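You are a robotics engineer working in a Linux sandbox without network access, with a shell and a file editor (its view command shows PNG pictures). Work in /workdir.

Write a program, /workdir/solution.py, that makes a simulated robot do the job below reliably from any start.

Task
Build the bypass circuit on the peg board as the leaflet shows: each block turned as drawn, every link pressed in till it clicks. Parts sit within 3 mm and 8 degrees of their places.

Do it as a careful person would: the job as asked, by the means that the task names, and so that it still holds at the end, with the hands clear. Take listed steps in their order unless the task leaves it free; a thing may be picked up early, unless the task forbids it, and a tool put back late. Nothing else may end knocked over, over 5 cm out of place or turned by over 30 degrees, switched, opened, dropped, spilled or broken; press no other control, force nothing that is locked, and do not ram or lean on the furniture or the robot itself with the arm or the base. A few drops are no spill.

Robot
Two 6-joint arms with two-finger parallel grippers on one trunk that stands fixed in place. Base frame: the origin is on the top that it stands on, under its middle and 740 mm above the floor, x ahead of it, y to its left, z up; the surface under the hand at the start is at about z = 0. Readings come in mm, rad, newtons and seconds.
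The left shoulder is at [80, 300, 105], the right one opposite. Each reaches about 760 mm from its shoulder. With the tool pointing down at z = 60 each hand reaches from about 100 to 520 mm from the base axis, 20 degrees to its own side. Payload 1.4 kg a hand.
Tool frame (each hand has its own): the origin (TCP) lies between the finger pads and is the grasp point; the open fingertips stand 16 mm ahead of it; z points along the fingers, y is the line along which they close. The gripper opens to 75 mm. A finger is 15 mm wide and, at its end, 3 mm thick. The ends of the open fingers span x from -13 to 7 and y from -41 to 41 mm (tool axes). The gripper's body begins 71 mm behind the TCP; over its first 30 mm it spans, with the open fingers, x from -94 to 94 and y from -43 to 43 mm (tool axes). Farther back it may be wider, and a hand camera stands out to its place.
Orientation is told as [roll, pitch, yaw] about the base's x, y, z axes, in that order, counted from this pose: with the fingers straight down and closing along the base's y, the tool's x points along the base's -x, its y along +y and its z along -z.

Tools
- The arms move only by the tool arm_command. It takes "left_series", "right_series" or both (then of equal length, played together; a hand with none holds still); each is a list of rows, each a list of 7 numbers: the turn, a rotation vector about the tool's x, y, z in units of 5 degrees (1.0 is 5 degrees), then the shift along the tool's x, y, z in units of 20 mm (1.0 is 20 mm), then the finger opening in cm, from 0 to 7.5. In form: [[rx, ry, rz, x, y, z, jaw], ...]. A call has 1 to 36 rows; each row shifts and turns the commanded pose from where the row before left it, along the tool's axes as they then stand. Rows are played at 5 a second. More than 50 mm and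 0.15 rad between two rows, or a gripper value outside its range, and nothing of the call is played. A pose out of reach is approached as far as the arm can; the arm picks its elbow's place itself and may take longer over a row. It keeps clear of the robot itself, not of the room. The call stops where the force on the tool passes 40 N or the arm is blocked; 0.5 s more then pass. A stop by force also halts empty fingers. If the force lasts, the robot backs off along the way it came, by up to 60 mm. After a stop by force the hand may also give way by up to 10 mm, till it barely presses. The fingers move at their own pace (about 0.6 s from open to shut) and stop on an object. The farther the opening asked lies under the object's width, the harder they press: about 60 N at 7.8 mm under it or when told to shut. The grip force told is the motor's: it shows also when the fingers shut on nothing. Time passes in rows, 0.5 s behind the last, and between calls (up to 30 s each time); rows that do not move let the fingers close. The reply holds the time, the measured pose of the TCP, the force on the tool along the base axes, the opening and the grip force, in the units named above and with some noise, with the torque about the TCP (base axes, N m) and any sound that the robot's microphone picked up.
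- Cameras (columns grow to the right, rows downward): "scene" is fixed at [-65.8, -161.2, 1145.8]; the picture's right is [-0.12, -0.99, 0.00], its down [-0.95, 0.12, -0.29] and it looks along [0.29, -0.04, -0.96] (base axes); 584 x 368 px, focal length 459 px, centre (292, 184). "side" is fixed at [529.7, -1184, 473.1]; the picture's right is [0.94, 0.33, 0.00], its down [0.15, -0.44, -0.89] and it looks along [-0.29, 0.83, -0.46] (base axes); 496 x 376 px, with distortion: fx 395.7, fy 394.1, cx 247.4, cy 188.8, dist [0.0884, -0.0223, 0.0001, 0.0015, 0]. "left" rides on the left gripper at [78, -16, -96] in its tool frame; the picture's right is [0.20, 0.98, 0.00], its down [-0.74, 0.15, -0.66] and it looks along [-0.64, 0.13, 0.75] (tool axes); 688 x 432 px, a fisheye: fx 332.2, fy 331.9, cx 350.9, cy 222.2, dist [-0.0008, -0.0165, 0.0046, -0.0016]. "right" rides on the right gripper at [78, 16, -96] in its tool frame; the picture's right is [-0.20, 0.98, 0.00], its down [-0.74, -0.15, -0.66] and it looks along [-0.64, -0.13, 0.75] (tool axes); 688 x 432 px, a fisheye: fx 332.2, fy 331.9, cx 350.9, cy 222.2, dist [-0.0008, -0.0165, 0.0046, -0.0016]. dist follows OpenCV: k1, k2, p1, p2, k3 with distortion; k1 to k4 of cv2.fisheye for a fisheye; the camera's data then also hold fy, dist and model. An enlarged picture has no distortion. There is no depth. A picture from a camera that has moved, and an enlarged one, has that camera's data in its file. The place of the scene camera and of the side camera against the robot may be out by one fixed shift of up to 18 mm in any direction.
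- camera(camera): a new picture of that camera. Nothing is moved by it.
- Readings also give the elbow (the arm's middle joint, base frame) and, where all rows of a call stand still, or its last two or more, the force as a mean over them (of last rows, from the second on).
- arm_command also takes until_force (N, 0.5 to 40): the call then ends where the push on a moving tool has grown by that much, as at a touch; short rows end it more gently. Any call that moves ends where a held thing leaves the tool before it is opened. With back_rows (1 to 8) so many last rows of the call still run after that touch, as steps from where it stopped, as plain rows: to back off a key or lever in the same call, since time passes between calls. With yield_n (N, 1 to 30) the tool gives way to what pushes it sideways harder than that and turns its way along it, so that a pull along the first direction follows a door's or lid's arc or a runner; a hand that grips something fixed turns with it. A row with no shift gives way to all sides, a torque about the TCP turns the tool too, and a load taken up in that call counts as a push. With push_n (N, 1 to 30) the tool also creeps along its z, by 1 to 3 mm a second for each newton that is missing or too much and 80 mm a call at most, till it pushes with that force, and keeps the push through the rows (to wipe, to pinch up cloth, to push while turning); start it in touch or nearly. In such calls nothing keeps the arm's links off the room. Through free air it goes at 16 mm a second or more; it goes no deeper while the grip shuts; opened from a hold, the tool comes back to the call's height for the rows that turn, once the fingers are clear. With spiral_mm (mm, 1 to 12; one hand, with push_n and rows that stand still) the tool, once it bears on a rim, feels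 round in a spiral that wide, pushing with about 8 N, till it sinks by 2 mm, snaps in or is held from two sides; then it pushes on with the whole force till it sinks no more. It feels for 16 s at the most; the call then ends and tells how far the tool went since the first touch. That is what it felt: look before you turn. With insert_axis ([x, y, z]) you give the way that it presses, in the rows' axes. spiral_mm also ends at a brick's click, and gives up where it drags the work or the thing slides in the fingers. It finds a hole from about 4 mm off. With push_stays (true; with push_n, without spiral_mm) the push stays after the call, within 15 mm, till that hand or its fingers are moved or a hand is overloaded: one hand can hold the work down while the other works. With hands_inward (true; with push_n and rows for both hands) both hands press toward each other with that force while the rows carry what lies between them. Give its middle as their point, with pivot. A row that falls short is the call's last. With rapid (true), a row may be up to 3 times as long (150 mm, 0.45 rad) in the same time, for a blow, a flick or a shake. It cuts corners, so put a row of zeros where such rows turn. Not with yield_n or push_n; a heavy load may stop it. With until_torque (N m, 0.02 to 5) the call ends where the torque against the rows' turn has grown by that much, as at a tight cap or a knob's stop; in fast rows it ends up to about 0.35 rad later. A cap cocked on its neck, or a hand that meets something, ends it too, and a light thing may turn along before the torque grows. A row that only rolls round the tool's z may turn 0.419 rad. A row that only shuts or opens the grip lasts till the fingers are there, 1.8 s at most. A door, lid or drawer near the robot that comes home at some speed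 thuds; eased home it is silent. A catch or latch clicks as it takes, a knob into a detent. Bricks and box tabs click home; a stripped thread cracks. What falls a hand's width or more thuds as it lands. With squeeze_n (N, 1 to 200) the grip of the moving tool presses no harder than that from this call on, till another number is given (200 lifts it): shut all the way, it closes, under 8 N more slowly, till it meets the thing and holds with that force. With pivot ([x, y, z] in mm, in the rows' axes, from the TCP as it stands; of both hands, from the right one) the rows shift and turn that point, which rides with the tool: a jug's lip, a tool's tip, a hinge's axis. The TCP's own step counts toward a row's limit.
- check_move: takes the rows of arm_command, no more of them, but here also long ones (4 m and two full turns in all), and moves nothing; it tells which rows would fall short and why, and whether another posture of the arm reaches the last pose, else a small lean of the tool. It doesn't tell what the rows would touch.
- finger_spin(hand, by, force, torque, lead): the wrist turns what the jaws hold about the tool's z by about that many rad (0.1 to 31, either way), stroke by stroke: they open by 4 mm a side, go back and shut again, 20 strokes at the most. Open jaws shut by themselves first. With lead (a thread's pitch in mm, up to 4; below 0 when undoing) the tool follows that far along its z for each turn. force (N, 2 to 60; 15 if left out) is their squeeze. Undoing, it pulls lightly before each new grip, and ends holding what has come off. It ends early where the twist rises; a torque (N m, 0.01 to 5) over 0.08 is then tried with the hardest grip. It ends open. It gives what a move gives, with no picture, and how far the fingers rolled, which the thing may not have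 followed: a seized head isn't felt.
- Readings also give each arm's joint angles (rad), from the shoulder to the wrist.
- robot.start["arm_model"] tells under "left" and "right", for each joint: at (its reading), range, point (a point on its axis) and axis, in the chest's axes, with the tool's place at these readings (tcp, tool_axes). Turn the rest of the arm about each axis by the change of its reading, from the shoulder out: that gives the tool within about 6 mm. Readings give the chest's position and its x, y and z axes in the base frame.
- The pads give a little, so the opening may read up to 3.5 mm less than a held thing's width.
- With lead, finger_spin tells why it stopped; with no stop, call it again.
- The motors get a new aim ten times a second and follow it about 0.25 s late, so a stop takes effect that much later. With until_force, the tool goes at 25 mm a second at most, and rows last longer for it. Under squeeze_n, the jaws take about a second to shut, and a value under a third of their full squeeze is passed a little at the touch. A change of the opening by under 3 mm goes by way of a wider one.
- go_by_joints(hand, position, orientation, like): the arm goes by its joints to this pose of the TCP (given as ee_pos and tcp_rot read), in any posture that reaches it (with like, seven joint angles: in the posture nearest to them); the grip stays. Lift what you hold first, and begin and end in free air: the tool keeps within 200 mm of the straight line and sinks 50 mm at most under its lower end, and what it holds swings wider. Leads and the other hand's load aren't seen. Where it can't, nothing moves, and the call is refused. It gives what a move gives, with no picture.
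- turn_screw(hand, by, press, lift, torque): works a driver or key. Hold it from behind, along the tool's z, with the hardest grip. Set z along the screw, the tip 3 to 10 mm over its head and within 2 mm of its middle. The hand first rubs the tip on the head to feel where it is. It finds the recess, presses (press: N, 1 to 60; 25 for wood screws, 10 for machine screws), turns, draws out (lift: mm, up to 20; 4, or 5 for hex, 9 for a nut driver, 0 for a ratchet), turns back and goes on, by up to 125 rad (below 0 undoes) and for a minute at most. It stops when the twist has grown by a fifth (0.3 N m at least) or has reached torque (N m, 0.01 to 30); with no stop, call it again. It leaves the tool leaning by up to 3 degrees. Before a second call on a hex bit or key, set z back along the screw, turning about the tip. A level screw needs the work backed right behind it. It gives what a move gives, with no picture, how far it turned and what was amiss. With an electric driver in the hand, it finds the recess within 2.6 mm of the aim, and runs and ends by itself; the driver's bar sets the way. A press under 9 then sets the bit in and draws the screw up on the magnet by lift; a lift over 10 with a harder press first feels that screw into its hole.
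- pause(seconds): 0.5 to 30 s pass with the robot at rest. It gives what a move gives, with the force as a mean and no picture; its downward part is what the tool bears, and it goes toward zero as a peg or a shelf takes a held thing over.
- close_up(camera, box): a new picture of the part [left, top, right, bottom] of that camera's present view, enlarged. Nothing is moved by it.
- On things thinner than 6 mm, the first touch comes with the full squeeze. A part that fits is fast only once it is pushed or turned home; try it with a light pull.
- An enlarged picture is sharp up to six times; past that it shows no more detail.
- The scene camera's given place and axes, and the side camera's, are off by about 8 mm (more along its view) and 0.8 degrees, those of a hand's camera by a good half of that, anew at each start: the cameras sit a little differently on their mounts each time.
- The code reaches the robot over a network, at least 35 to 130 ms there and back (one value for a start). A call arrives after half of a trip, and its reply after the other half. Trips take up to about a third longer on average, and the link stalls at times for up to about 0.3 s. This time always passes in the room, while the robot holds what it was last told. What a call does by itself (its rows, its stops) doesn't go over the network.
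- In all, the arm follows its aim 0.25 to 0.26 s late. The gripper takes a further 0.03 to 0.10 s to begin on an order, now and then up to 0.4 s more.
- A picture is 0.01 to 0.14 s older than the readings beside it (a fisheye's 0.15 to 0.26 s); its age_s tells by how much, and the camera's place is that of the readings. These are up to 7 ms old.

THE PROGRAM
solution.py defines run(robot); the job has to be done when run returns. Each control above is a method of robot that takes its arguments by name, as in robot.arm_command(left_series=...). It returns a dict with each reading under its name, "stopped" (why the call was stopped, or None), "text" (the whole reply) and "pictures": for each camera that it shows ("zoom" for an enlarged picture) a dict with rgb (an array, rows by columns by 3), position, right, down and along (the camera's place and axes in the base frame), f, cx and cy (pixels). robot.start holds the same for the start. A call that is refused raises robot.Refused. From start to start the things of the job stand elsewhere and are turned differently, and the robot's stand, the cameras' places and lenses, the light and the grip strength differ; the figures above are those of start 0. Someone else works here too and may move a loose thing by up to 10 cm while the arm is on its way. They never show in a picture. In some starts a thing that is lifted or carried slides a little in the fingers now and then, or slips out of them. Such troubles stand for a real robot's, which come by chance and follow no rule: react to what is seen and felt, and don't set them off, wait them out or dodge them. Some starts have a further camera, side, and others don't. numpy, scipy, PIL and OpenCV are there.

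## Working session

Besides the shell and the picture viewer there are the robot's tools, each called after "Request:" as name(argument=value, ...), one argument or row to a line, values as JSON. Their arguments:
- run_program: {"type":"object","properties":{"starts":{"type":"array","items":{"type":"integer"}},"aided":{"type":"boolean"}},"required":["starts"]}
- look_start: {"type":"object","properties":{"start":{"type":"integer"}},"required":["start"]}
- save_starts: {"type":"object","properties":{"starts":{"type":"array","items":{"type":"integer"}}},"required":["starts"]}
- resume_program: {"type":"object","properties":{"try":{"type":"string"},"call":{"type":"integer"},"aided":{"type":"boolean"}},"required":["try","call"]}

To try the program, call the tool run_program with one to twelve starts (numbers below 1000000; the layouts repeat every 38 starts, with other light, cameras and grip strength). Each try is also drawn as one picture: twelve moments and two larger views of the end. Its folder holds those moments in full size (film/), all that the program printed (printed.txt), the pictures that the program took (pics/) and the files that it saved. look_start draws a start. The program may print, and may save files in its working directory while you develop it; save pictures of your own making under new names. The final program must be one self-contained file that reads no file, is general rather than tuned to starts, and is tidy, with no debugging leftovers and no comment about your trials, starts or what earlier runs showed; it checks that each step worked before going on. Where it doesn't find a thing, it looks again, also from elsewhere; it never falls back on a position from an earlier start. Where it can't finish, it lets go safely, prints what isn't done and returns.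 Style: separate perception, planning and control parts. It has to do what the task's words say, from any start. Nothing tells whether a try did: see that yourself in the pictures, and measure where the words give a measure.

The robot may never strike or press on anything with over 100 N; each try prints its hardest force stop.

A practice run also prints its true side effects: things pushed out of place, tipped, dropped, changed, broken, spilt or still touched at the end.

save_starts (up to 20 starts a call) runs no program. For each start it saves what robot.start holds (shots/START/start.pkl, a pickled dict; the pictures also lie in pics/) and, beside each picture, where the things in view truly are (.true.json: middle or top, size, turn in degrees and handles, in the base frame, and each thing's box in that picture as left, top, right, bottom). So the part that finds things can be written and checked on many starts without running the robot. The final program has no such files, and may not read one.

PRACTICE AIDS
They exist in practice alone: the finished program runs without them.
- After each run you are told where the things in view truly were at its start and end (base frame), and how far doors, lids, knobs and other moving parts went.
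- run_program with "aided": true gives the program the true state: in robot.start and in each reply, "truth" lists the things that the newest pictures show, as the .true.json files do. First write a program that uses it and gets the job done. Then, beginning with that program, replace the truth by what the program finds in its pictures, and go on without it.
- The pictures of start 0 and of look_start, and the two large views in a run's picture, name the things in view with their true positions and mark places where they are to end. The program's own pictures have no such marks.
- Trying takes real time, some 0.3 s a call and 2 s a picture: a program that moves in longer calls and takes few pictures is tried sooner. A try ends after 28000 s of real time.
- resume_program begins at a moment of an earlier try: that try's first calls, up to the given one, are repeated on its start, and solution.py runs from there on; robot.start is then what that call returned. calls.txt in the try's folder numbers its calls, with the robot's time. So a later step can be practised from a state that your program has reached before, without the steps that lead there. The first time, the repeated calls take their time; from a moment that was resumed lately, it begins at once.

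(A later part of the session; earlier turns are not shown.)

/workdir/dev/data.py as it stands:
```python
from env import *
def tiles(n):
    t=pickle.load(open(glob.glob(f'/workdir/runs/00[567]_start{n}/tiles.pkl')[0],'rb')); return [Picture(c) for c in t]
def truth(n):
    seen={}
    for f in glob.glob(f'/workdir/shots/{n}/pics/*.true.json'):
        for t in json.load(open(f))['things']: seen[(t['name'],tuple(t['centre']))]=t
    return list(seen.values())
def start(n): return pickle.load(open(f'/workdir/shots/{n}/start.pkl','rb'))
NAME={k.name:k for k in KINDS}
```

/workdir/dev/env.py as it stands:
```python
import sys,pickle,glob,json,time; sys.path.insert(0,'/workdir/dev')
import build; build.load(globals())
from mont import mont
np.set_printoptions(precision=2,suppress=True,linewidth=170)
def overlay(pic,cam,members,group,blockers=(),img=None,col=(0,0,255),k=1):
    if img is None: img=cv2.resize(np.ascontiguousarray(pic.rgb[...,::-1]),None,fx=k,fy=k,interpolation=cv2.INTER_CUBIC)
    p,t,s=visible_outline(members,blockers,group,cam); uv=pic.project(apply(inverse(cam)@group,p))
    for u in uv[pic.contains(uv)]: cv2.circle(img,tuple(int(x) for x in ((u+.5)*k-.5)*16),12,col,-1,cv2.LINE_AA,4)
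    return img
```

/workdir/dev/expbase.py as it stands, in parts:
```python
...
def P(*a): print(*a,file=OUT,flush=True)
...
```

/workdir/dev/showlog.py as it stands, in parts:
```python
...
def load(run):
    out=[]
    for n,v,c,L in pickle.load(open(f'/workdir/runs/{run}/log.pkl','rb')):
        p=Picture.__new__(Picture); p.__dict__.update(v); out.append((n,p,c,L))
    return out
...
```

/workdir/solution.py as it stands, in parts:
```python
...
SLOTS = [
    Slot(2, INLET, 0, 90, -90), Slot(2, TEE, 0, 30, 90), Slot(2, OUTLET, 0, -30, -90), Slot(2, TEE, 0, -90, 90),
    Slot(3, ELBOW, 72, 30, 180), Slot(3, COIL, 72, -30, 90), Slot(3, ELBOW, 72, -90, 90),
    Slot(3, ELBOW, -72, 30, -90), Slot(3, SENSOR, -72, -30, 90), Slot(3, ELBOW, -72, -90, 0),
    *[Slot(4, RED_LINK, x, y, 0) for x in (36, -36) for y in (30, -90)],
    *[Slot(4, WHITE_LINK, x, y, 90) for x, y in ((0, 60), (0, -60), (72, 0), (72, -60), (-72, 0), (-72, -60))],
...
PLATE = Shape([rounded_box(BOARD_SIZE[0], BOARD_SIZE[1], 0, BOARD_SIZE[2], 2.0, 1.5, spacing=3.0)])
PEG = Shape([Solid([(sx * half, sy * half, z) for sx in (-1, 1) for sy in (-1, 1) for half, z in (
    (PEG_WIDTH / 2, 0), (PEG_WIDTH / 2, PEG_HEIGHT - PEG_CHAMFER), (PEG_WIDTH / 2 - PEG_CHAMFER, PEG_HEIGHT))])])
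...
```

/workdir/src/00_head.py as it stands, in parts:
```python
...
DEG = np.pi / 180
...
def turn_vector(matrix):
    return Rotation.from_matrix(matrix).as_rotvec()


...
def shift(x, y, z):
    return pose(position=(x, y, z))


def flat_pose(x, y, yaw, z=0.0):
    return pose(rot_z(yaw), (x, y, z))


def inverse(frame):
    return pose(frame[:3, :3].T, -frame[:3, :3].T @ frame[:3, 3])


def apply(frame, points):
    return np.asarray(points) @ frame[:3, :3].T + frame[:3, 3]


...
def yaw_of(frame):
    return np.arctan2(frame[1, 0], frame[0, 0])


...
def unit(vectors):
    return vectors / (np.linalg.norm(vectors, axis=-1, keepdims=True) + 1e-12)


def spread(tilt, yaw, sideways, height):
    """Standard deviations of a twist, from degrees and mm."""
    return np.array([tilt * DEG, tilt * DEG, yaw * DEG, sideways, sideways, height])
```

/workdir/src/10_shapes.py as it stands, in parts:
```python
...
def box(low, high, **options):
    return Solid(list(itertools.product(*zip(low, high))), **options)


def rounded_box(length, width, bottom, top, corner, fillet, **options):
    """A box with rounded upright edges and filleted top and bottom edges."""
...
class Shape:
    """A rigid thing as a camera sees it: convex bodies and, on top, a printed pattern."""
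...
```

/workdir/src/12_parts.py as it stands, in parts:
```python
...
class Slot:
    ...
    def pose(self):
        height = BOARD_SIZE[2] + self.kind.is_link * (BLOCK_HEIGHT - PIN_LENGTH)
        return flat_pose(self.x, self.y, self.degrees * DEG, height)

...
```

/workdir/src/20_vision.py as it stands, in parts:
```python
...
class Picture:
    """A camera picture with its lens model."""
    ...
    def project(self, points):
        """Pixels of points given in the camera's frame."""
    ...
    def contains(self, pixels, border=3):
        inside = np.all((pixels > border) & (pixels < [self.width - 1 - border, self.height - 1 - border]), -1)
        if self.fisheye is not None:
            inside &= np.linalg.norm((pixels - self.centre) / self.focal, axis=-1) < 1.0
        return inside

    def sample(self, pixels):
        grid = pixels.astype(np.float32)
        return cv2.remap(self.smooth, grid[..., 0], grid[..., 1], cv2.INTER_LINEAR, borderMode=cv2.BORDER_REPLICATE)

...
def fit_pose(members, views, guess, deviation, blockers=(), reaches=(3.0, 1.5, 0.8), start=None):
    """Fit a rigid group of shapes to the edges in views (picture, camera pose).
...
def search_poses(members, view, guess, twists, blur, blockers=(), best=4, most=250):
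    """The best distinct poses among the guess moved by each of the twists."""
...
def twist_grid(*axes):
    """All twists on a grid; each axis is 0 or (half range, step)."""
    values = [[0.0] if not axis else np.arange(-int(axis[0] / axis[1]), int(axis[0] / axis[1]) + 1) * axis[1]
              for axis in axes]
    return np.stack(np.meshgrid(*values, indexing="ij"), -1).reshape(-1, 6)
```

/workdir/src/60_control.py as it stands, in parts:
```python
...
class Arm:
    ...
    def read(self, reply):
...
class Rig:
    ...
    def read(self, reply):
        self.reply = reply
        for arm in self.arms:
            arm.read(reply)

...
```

View /workdir/dev/m1.png

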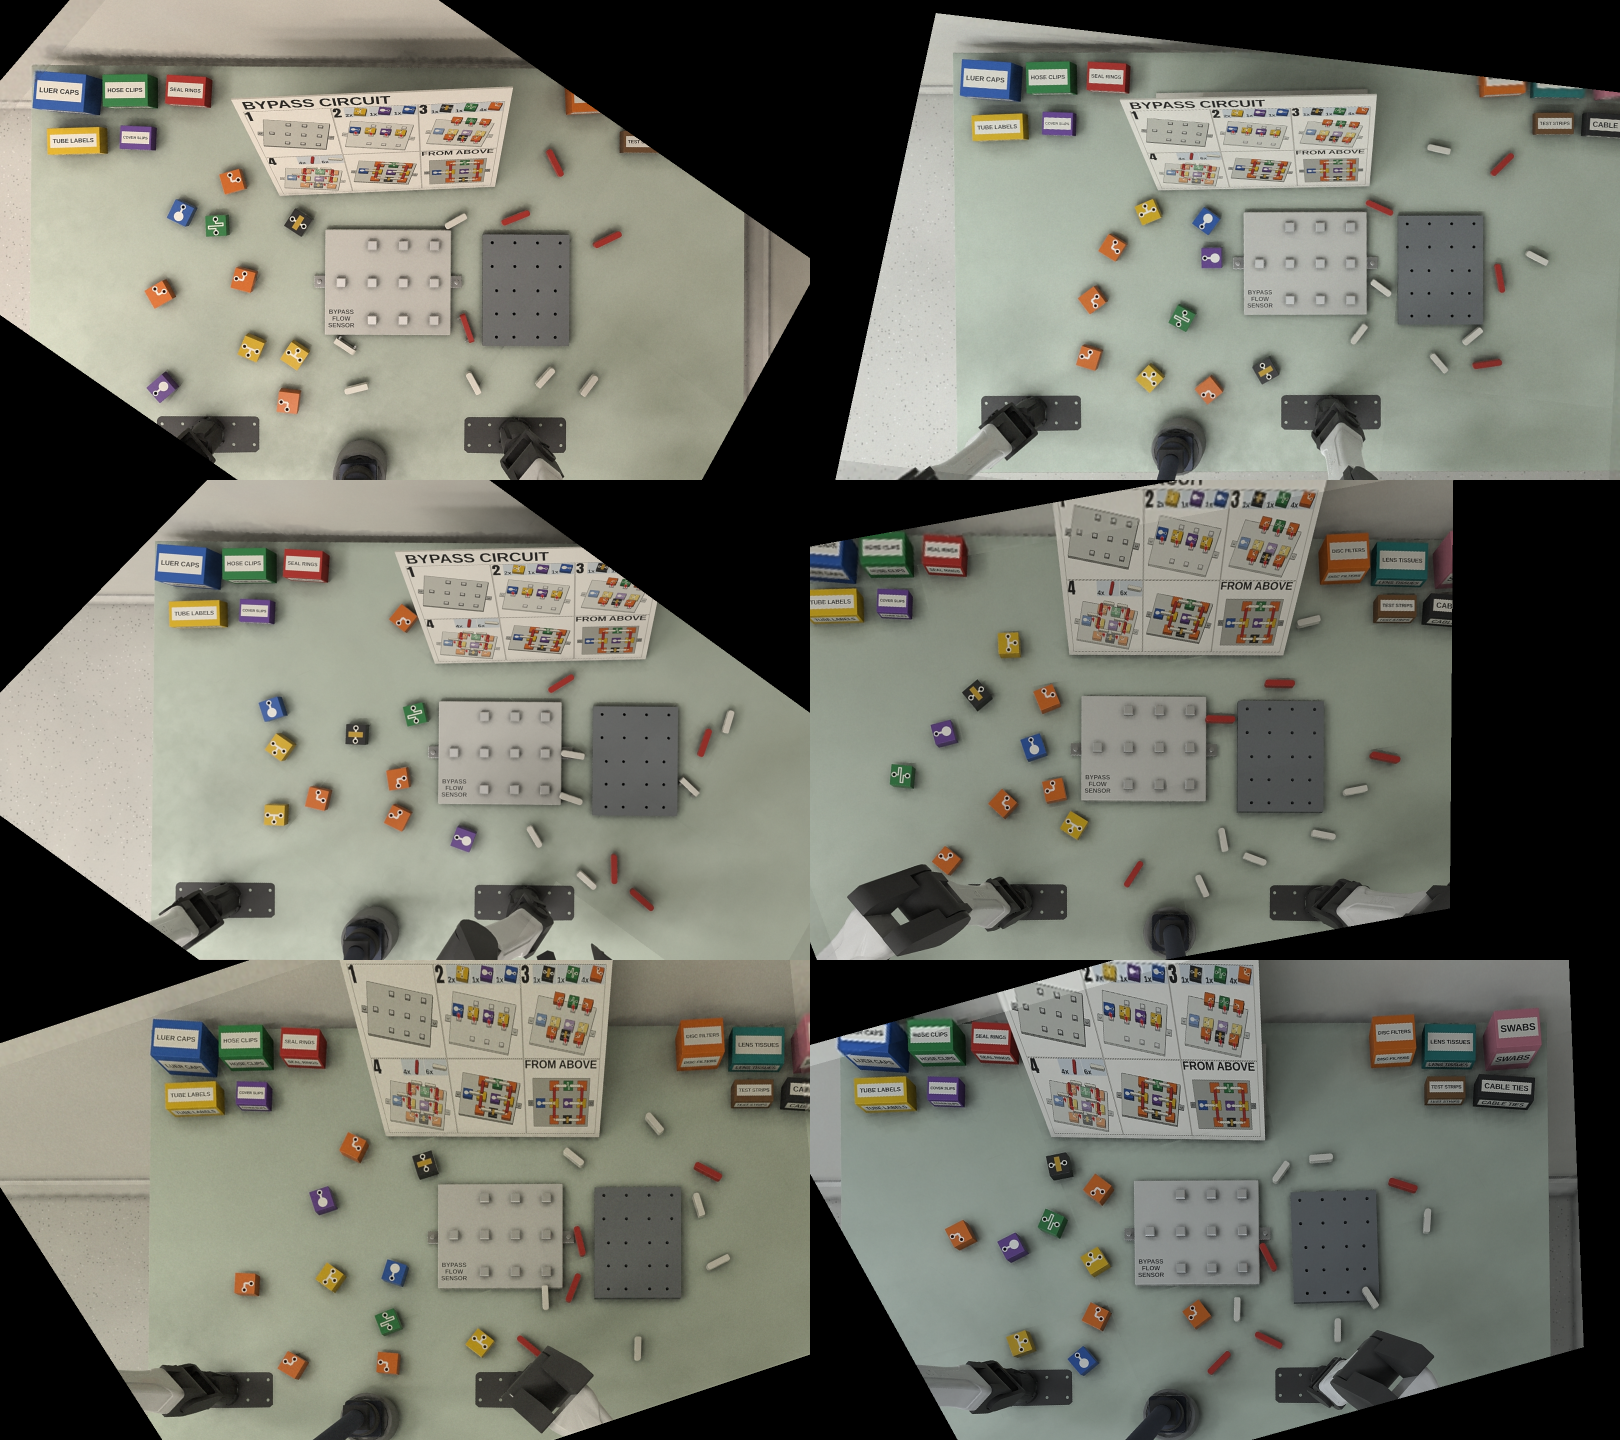

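```bash
cd /workdir; cat >> dev/data.py <<'E'
def scene(n):
    import os
    f=f'/tmp/scene{n}.pkl'
    if not os.path.exists(f):
        t=pickle.load(open(glob.glob(f'/workdir/runs/00[567]_start{n}/tiles.pkl')[0],'rb')); c=t[0]; k=int(np.ceil(c['position'][2]/c['f']/1.1))
        H,W=c['rgb'].shape[:2]; out=cv2.resize(c['rgb'],None,fx=k,fy=k,interpolation=cv2.INTER_CUBIC)
        U,V=np.meshgrid((np.arange(W*k)+.5-c['cx']*k)/(c['f']*k),(np.arange(H*k)+.5-c['cy']*k)/(c['f']*k))
        for z in t[1:]:
            u=(U*z['f']+z['cx']-.5).astype('f4'); v=(V*z['f']+z['cy']-.5).astype('f4'); h,w=z['rgb'].shape[:2]; m=(u>0)&(u<w-1)&(v>0)&(v<h-1)
            out[m]=cv2.remap(z['rgb'],u,v,cv2.INTER_CUBIC)[m]
        pickle.dump({**c,'rgb':out,'f':c['f']*k,'cx':c['cx']*k,'cy':c['cy']*k},open(f,'wb'))
    return Picture(pickle.load(open(f,'rb')))
E
cat > dev/t.py <<'E'
from data import *
BM=[(PLATE,np.eye(4))]+[(PEG,shift(s.x,s.y,12)) for s in SLOTS[:10]]
RACK=Shape([rounded_box(216,168,0,12,2.,1.,spacing=3.)])
def sheet(w,h,lean,z0=0):
    top=np.array([h*np.sin(lean),0,h*np.cos(lean)]); c=np.array([[0,w/2,z0],[0,-w/2,z0],top+[0,-w/2,z0],top+[0,w/2,z0]]); P=[];T=[]
    for a,b in zip(c,np.roll(c,-1,0)):
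        for s in np.linspace(.02,.98,60): P.append(a+s*(b-a)); T.append(unit(b-a))
    return Shape([],(np.array(P),np.array(T)),one_sided=False)
def locate(M,view,g,rng,dev):
    fs=[]
    for s in search_poses(M,view,g,twist_grid(0,0,(rng[2]*DEG,3*DEG),(rng[0],5),(rng[1],5),0),6,best=3,most=120):
        s=search_poses(M,view,s,twist_grid(0,0,(3*DEG,.75*DEG),(14,2),(14,2),0),3,best=1)[0]
        fs.append(fit_pose(M,[view],s,dev,reaches=(5,3,2,1.5)))
    return max(fs,key=lambda f:f.support)
out={}
for n in range(20):
    p=scene(n); v=(p,p.told); t=time.time()
    b=locate(BM,v,shift(320,0,0),(100,420,3),spread(1,2,10,12)); t=time.time()-t
    cam=flat_pose(b.pose[0,3],b.pose[1,3],yaw_of(b.pose))@inverse(b.pose)@p.told; v=(p,cam)
    r=locate([(RACK,np.eye(4))],v,shift(b.pose[0,3],b.pose[1,3]-266,0),(60,60,9),spread(.1,2,10,.1))
    l=locate([(sheet(420,297,28*DEG),np.eye(4))],v,shift(540,0,0),(80,400,12),spread(2,2,10,2))
    print(n,'%.1f'%t,'B',b.pose[:3,3].round(),round(yaw_of(b.pose)/DEG,1),round(b.support,2),'R',(r.pose[:2,3]-b.pose[:2,3]).round(),round(yaw_of(r.pose)/DEG,1),round(r.support,2),'L',l.pose[:3,3].round(),(turn_vector(l.pose[:3,:3])/DEG).round(1),round(l.support,2))
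    out[n]=cam,b.pose,r.pose,l.pose
pickle.dump(out,open('/tmp/big.pkl','wb'))
E
cd dev; python3 t.py
```

```text
0 4.3 B [ 361. -340.   -6.] -0.4 0.88 R [ -13. -272.] -0.4 0.66 L [ 534. -268.    3.] [-0.4  0.2  5.2] 0.96
1 4.7 B [331. 260.   8.] 0.6 0.85 R [  -8. -271.] 0.6 0.67 L [518. 333.   6.] [-0.7  0.7  0. ] 0.81
2 4.2 B [ 376. -264.    5.] -1.3 0.79 R [  -9. -276.] -1.1 0.94 L [ 553. -301.    9.] [ 0.1  0.7 -2.8] 0.99
3 3.7 B [362. 166.  23.] 0.5 0.79 R [ -10. -273.] 0.5 0.72 L [519.  79.  -3.] [0.2 2.5 5.7] 1.0
4 6.2 B [ 359. -363.    3.] 0.1 0.84 R [ -12. -274.] 0.1 0.76 L [ 554. -409.    7.] [-0.9  1.1 -3.4] 0.89
5 3.8 B [341. -37.  20.] -0.3 0.69 R [ -16. -268.] -0.2 0.99 L [533. -40.  -0.] [-0.2  0.1  2.8] 0.59
6 6.0 B [ 363. -249.   15.] -0.3 0.83 R [ -15. -269.] -0.4 0.93 L [ 565. -278.   -5.] [-0.5  2.2  2.8] 0.95
7 3.9 B [285.   3. -16.] -0.2 0.77 R [ -13. -269.] -0.2 0.84 L [494. -10.   5.] [1.1 1.3 0.9] 0.85
8 3.0 B [ 355. -260.   -2.] -0.4 0.72 R [ -16. -268.] -0.3 0.85 L [ 557. -331.    0.] [ 0.6  0.7 -0.4] 0.64
9 2.7 B [ 375. -250.   -0.] 0.1 0.74 R [ -13. -268.] 0.2 0.94 L [ 524. -168.   -0.] [-0.1 -0.5  1.1] 0.68
10 2.8 B [355.  73.  14.] -0.2 0.85 R [ -12. -268.] -0.2 0.89 L [542.   8.   4.] [-0.4  0.6 -0.1] 0.88
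11 5.4 B [ 353. -253.   11.] -0.4 0.86 R [ -15. -272.] -0.4 0.71 L [ 545. -284.   -0.] [0.8 2.5 3.4] 0.72
12 4.9 B [ 342. -111.   -5.] -0.5 0.76 R [ -16. -269.] -0.3 0.91 L [ 527. -192.    2.] [ 0.  -0.   0.6] 0.85
13 2.9 B [ 363. -244.    4.] 0.6 0.81 R [ -10. -268.] 0.5 0.94 L [ 542. -220.    4.] [ 0.4 -0.7  0.3] 0.8
14 3.0 B [ 358. -244.   -5.] 0.2 0.77 R [ -10. -269.] 0.2 0.96 L [ 567. -228.    7.] [0.8 0.5 0.9] 0.87
15 2.8 B [363.  14.  -7.] -0.6 0.81 R [ -17. -268.] -0.6 0.97 L [567. -16.   5.] [-0.7  0.8 -3.3] 0.78
16 2.9 B [ 340. -262.   13.] -0.0 0.8 R [ -11. -269.] 0.0 0.94 L [ 546. -245.    7.] [0.7 0.4 0. ] 0.87
17 2.8 B [345.  25.   4.] -0.5 0.79 R [ -14. -268.] -0.6 0.65 L [528. -27.  -4.] [0.4 2.8 0.7] 0.99
18 3.0 B [ 368. -275.    1.] -0.3 0.76 R [ -14. -268.] -0.5 0.8 L [ 566. -301.   -3.] [0.7 0.8 4.6] 0.97
19 2.8 B [348. -36.   8.] 0.6 0.85 R [ -24. -272.] 1.8 0.79 L [536.  40.   3.] [ 0.6  0.7 -0.2] 0.91
```

```bash
cd /workdir; cat > dev/t2.py <<'E'
src=open('t.py').read().split('out={}')[0]; exec(src)
big=pickle.load(open('/tmp/big.pkl','rb'))
def crop(p,cam,M,T,c,h,k):
    im=overlay(p,cam,M,T,k=k); u=((p.project(apply(inverse(cam)@T,c))+.5)*k).astype(int); im=cv2.copyMakeBorder(im,400,400,400,400,0); u+=400
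    return im[u[1]-h:u[1]+h,u[0]-h:u[0]+h]
ims=[crop(scene(n),big[n][0],[(RACK,np.eye(4))],big[n][2],[0,0,0],270,2) for n in (0,17,11)]
ims+=[crop(scene(n),big[n][0],[(sheet(420,297,28*DEG),np.eye(4))],big[n][3],[70,0,130],270,1) for n in (5,9,11)]
cv2.imwrite('m1.png',np.vstack([np.hstack(ims[:3]),np.hstack(ims[3:])]))
# rack size
for n in range(20):
    p=scene(n); cam=big[n][0]
for name,vals in dict(h=(8,10,12,14,16),a=(214,216,218,220),b=(166,168,170,172)).items():
    res=[]
    for v in vals:
        P={**dict(h=12,a=216,b=168),name:v}; R=Shape([rounded_box(P['a'],P['b'],0,P['h'],2.,1.,spacing=3.)])
        res.append(np.mean([fit_pose([(R,np.eye(4))],[(scene(n),big[n][0])],big[n][2],spread(.1,2,10,.1),reaches=(5,3,2,1.5)).support for n in range(0,20,2)]))
    print(name,vals,np.round(res,3))
E
cd dev; python3 t2.py
```

```text
h (8, 10, 12, 14, 16) [0.75 0.8  0.86 0.86 0.85]
a (214, 216, 218, 220) [0.78 0.86 0.82 0.86]
b (166, 168, 170, 172) [0.78 0.86 0.8  0.78]
```

View /workdir/dev/m1.png

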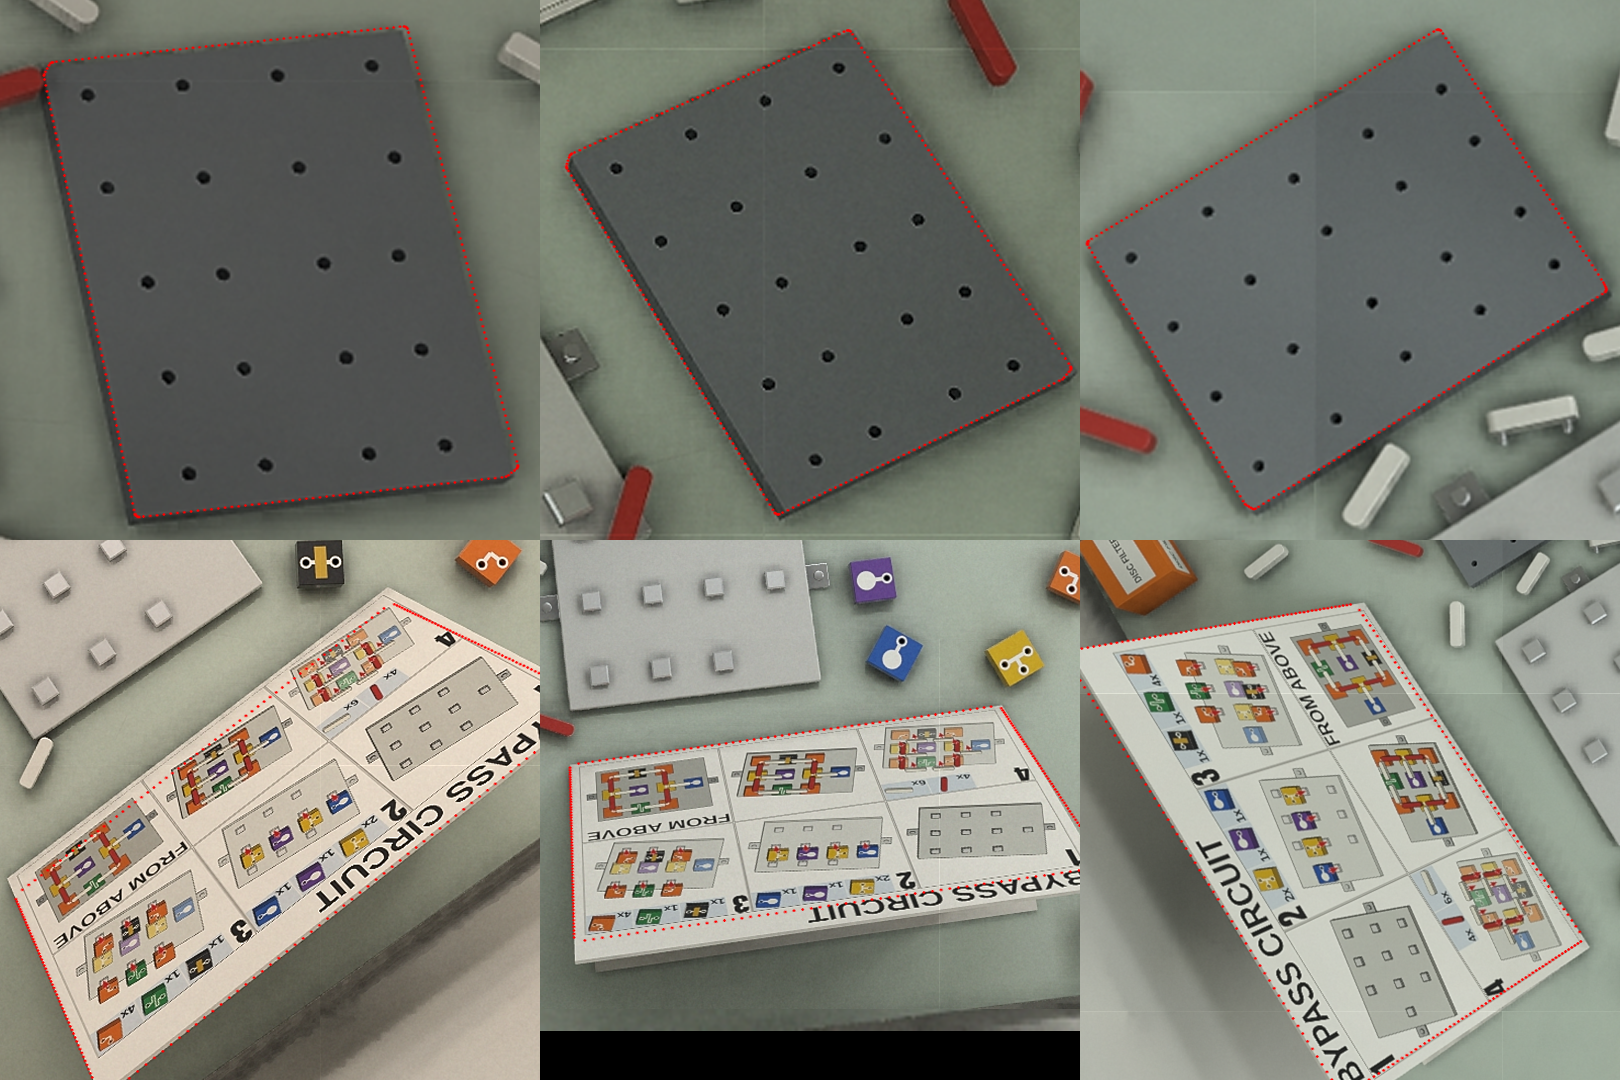

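```bash
cd /workdir; cat > dev/t2.py <<'E'
src=open('t.py').read().split('out={}')[0]; exec(src)
big=pickle.load(open('/tmp/big.pkl','rb')); S={n:scene(n) for n in range(20)}
def best(M,n,T,dev,rng):
    v=(S[n],big[n][0]); s=search_poses(M,v,T,twist_grid(0,0,(1*DEG,1*DEG),(rng,1.5),(rng,1.5),0),2,best=1)[0]
    return fit_pose(M,[v],s,dev,reaches=(3,2,1.5))
import functools
@functools.cache
def maps(n,b): return S[n]._em(b)
for n in S: S[n]._em=functools.partial(Picture.edge_maps,S[n]); S[n].edge_maps=functools.partial(maps,n)
P=dict(h=14,a=216,b=168)
for name,vals in dict(h=(12,14,16,18,20,22),a=(214,215,216,217,218),b=(166,167,168,169,170)).items():
    res=[]
    for v in vals:
        Q={**P,name:v}; R=Shape([box((-Q['a']/2,-Q['b']/2,0),(Q['a']/2,Q['b']/2,Q['h']),spacing=3.)])
        res.append(np.mean([best([(R,np.eye(4))],n,big[n][2],spread(.1,2,10,.1),6).support for n in (0,1,3,4,7,11,17,18)]))
    print(name,vals,np.round(res,3)); P[name]=vals[np.argmax(res)]
P=dict(h=325,a=30,w=420)
for it in range(2):
  for name,vals in dict(h=(315,320,325,330,335,340),a=(26,28,29,30,31,32,34),w=(418,420,422,424,426,430)).items():
    res=[]
    for v in vals:
        Q={**P,name:v}; R=sheet(Q['w'],Q['h'],Q['a']*DEG)
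        res.append(np.mean([best([(R,np.eye(4))],n,flat_pose(*big[n][3][:2,3],yaw_of(big[n][3])),spread(.4,2,10,1),18).support for n in (2,4,5,8,9,11,12,6)]))
    print(name,vals,np.round(res,3)); P[name]=vals[np.argmax(res)]
E
cd dev; time python3 t2.py
```

```text
h (12, 14, 16, 18, 20, 22) [0.89 0.88 0.81 0.7  0.65 0.63]
a (214, 215, 216, 217, 218) [0.78 0.79 0.89 0.91 0.88]
b (166, 167, 168, 169, 170) [0.73 0.73 0.91 0.91 0.81]
h (315, 320, 325, 330, 335, 340) [0.73 0.66 0.63 0.63 0.6  0.58]
a (26, 28, 29, 30, 31, 32, 34) [0.7  0.78 0.77 0.73 0.66 0.53 0.54]
w (418, 420, 422, 424, 426, 430) [0.77 0.78 0.66 0.63 0.65 0.55]
h (315, 320, 325, 330, 335, 340) [0.78 0.67 0.67 0.65 0.62 0.61]
a (26, 28, 29, 30, 31, 32, 34) [0.7  0.78 0.77 0.73 0.66 0.53 0.54]
w (418, 420, 422, 424, 426, 430) [0.77 0.78 0.66 0.63 0.65 0.55]
real	0m29.159s
user	0m27.466s
sys	0m1.891s
```

```bash
cd /workdir/dev; sed -i 's/for name,vals in dict(h=(12,14,16,18,20,22).*/for name,vals in dict(h=(10,11,12,13,14,15)).items():/; s/P=dict(h=325,a=30,w=420)/P=dict(h=312,a=28,w=420)/; s/h=(315,320,325,330,335,340),a=(26,28,29,30,31,32,34),w=(418,420,422,424,426,430)/h=(303,306,309,312,315),a=(27,27.5,28,28.5,29),w=(416,418,420,422)/' t2.py; python3 t2.py
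cat > t3.py <<'E'
from data import *
big=pickle.load(open('/tmp/big.pkl','rb'))
R={}
for n in range(20):
    p=scene(n); cam,B,Rk,_=big[n]; T=truth(n)
    def col(P): return p.sample(p.project(apply(inverse(cam),P))[None])[0]
    G=np.stack(np.meshgrid(np.arange(130,520,10),np.arange(-600,500,10),[0]),-1).reshape(-1,3).astype(float); G=G[p.contains(p.project(apply(inverse(cam),G)))]
    tab=np.median(col(G),0); R.setdefault('table',[]).append(tab)
    R.setdefault('board',[]).append(np.median(col(apply(B,[[36,y,0] for y in range(-100,100,5)])*[1,1,0]+[0,0,12]),0)/tab)
    R.setdefault('rack',[]).append(np.median(col(apply(Rk,[[x,0,13] for x in range(-90,90,5)])),0)/tab)
    # common offset by blocks
    bl=[t for t in T if 'block' in t['name']]; M=[(NAME[t['name']].shape,flat_pose(*t['centre'][:2],t['yaw']*DEG+np.pi*('tee' in t['name']))) for t in bl]
    c=np.mean([m[1][:3,3] for m in M],0); M=[(s,shift(*-c)@f) for s,f in M]
    s=search_poses(M,(p,cam),shift(*c),twist_grid(0,0,(2*DEG,1*DEG),(36,2),(36,2),0),3,best=1)[0]; f=fit_pose(M,[(p,cam)],s,spread(1,2,10,10),reaches=(5,3,2,1.5))
    off=f.pose@shift(*-c); big[n]=(cam,B,Rk,_,off)
    for t in T:
        if t['tilt']>1: continue
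        k=NAME[t['name']]; F=off@flat_pose(*t['centre'][:2],t['yaw']*DEG)
        pts=[[x,y,18] for x in (-15,15) for y in (-15,15)] if not k.is_link else [[x,0,18] for x in (-10,0,10)]
        R.setdefault(k.name,[]).append(np.median(col(apply(F,pts)),0)/tab)
    print(n,round(f.support,2),(f.pose[:3,3]-c).round(),end='; ')
pickle.dump(big,open('/tmp/big2.pkl','wb')); print()
for k,v in R.items():
    v=np.array(v); l=np.log(v); f=np.c_[l[:,0]-l[:,1],l[:,2]-l[:,1],l.mean(1)]
    print(k,np.median(v,0),'logchroma med',np.median(f,0),'p3',np.percentile(f,3,axis=0),'p97',np.percentile(f,97,axis=0))
E
python3 t3.py
```

```text
h (10, 11, 12, 13, 14, 15) [0.76 0.83 0.89 0.9  0.88 0.91]
h (303, 306, 309, 312, 315) [0.71 0.86 0.85 0.78 0.78]
a (27, 27.5, 28, 28.5, 29) [0.72 0.77 0.86 0.86 0.87]
w (416, 418, 420, 422) [0.75 0.75 0.87 0.92]
h (303, 306, 309, 312, 315) [0.93 0.92 0.85 0.79 0.74]
a (27, 27.5, 28, 28.5, 29) [0.74 0.75 0.79 0.92 0.93]
w (416, 418, 420, 422) [0.79 0.75 0.81 0.93]
0 0.8 [ 2. 11.  0.]; 1 0.89 [-32.   9.   1.]; 2 0.87 [ 22. -14.   2.]; 3 0.87 [-1. 17.  3.]; 4 0.9 [ -4. -11.   6.]; 5 0.91 [-16.  13.   3.]; 6 0.9 [4. 0. 2.]; 7 0.89 [-25.   2.   4.]; 8 0.87 [ -3. -10.   2.]; 9 0.83 [14. -1.  4.]; 10 0.9 [-4. 23.  1.]; 11 0.81 [-6. -3. -1.]; 12 0.87 [-16. -11.   1.]; 13 0.83 [-0.  5.  2.]; 14 0.89 [-3.  5.  2.]; 15 0.9 [  6. -35.  -2.]; 16 0.88 [-20. -12.   1.]; 17 0.92 [-13. -24.   5.]; 18 0.86 [  5. -24.   6.]; 19 0.95 [-16.  12.   4.]; 
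table [152.04 154.68 138.55] logchroma med [-0.02 -0.12  4.99] p3 [-0.1  -0.18  4.76] p97 [ 0.02 -0.06  5.23]
board [1.08 1.04 1.09] logchroma med [0.04 0.05 0.07] p3 [0.03 0.04 0.03] p97 [0.06 0.07 0.2 ]
rack [0.61 0.6  0.66] logchroma med [ 0.01  0.09 -0.48] p3 [-0.    0.07 -0.54] p97 [ 0.02  0.11 -0.35]
inlet block [0.31 0.52 1.01] logchroma med [-0.5   0.67 -0.61] p3 [-0.54  0.55 -0.71] p97 [-0.29  0.71 -0.4 ]
outlet block [0.62 0.42 0.87] logchroma med [ 0.39  0.75 -0.48] p3 [ 0.3   0.62 -0.59] p97 [ 0.42  0.79 -0.35]
tee block [1.22 0.97 0.25] logchroma med [ 0.24 -1.35 -0.42] p3 [ 0.21 -1.57 -0.67] p97 [ 0.26 -0.83 -0.24]
coil block [0.34 0.71 0.46] logchroma med [-0.74 -0.46 -0.73] p3 [-0.8  -0.49 -0.86] p97 [-0.61 -0.38 -0.6 ]
sensor block [0.31 0.3  0.32] logchroma med [ 0.04  0.07 -1.18] p3 [ 0.02  0.03 -1.27] p97 [ 0.06  0.09 -0.97]
elbow block [1.2  0.62 0.27] logchroma med [ 0.69 -0.82 -0.52] p3 [ 0.61 -0.94 -0.66] p97 [ 0.72 -0.54 -0.36]
short link [1.16 1.1  1.13] logchroma med [0.05 0.03 0.12] p3 [0.04 0.01 0.01] p97 [0.07 0.05 0.29]
```

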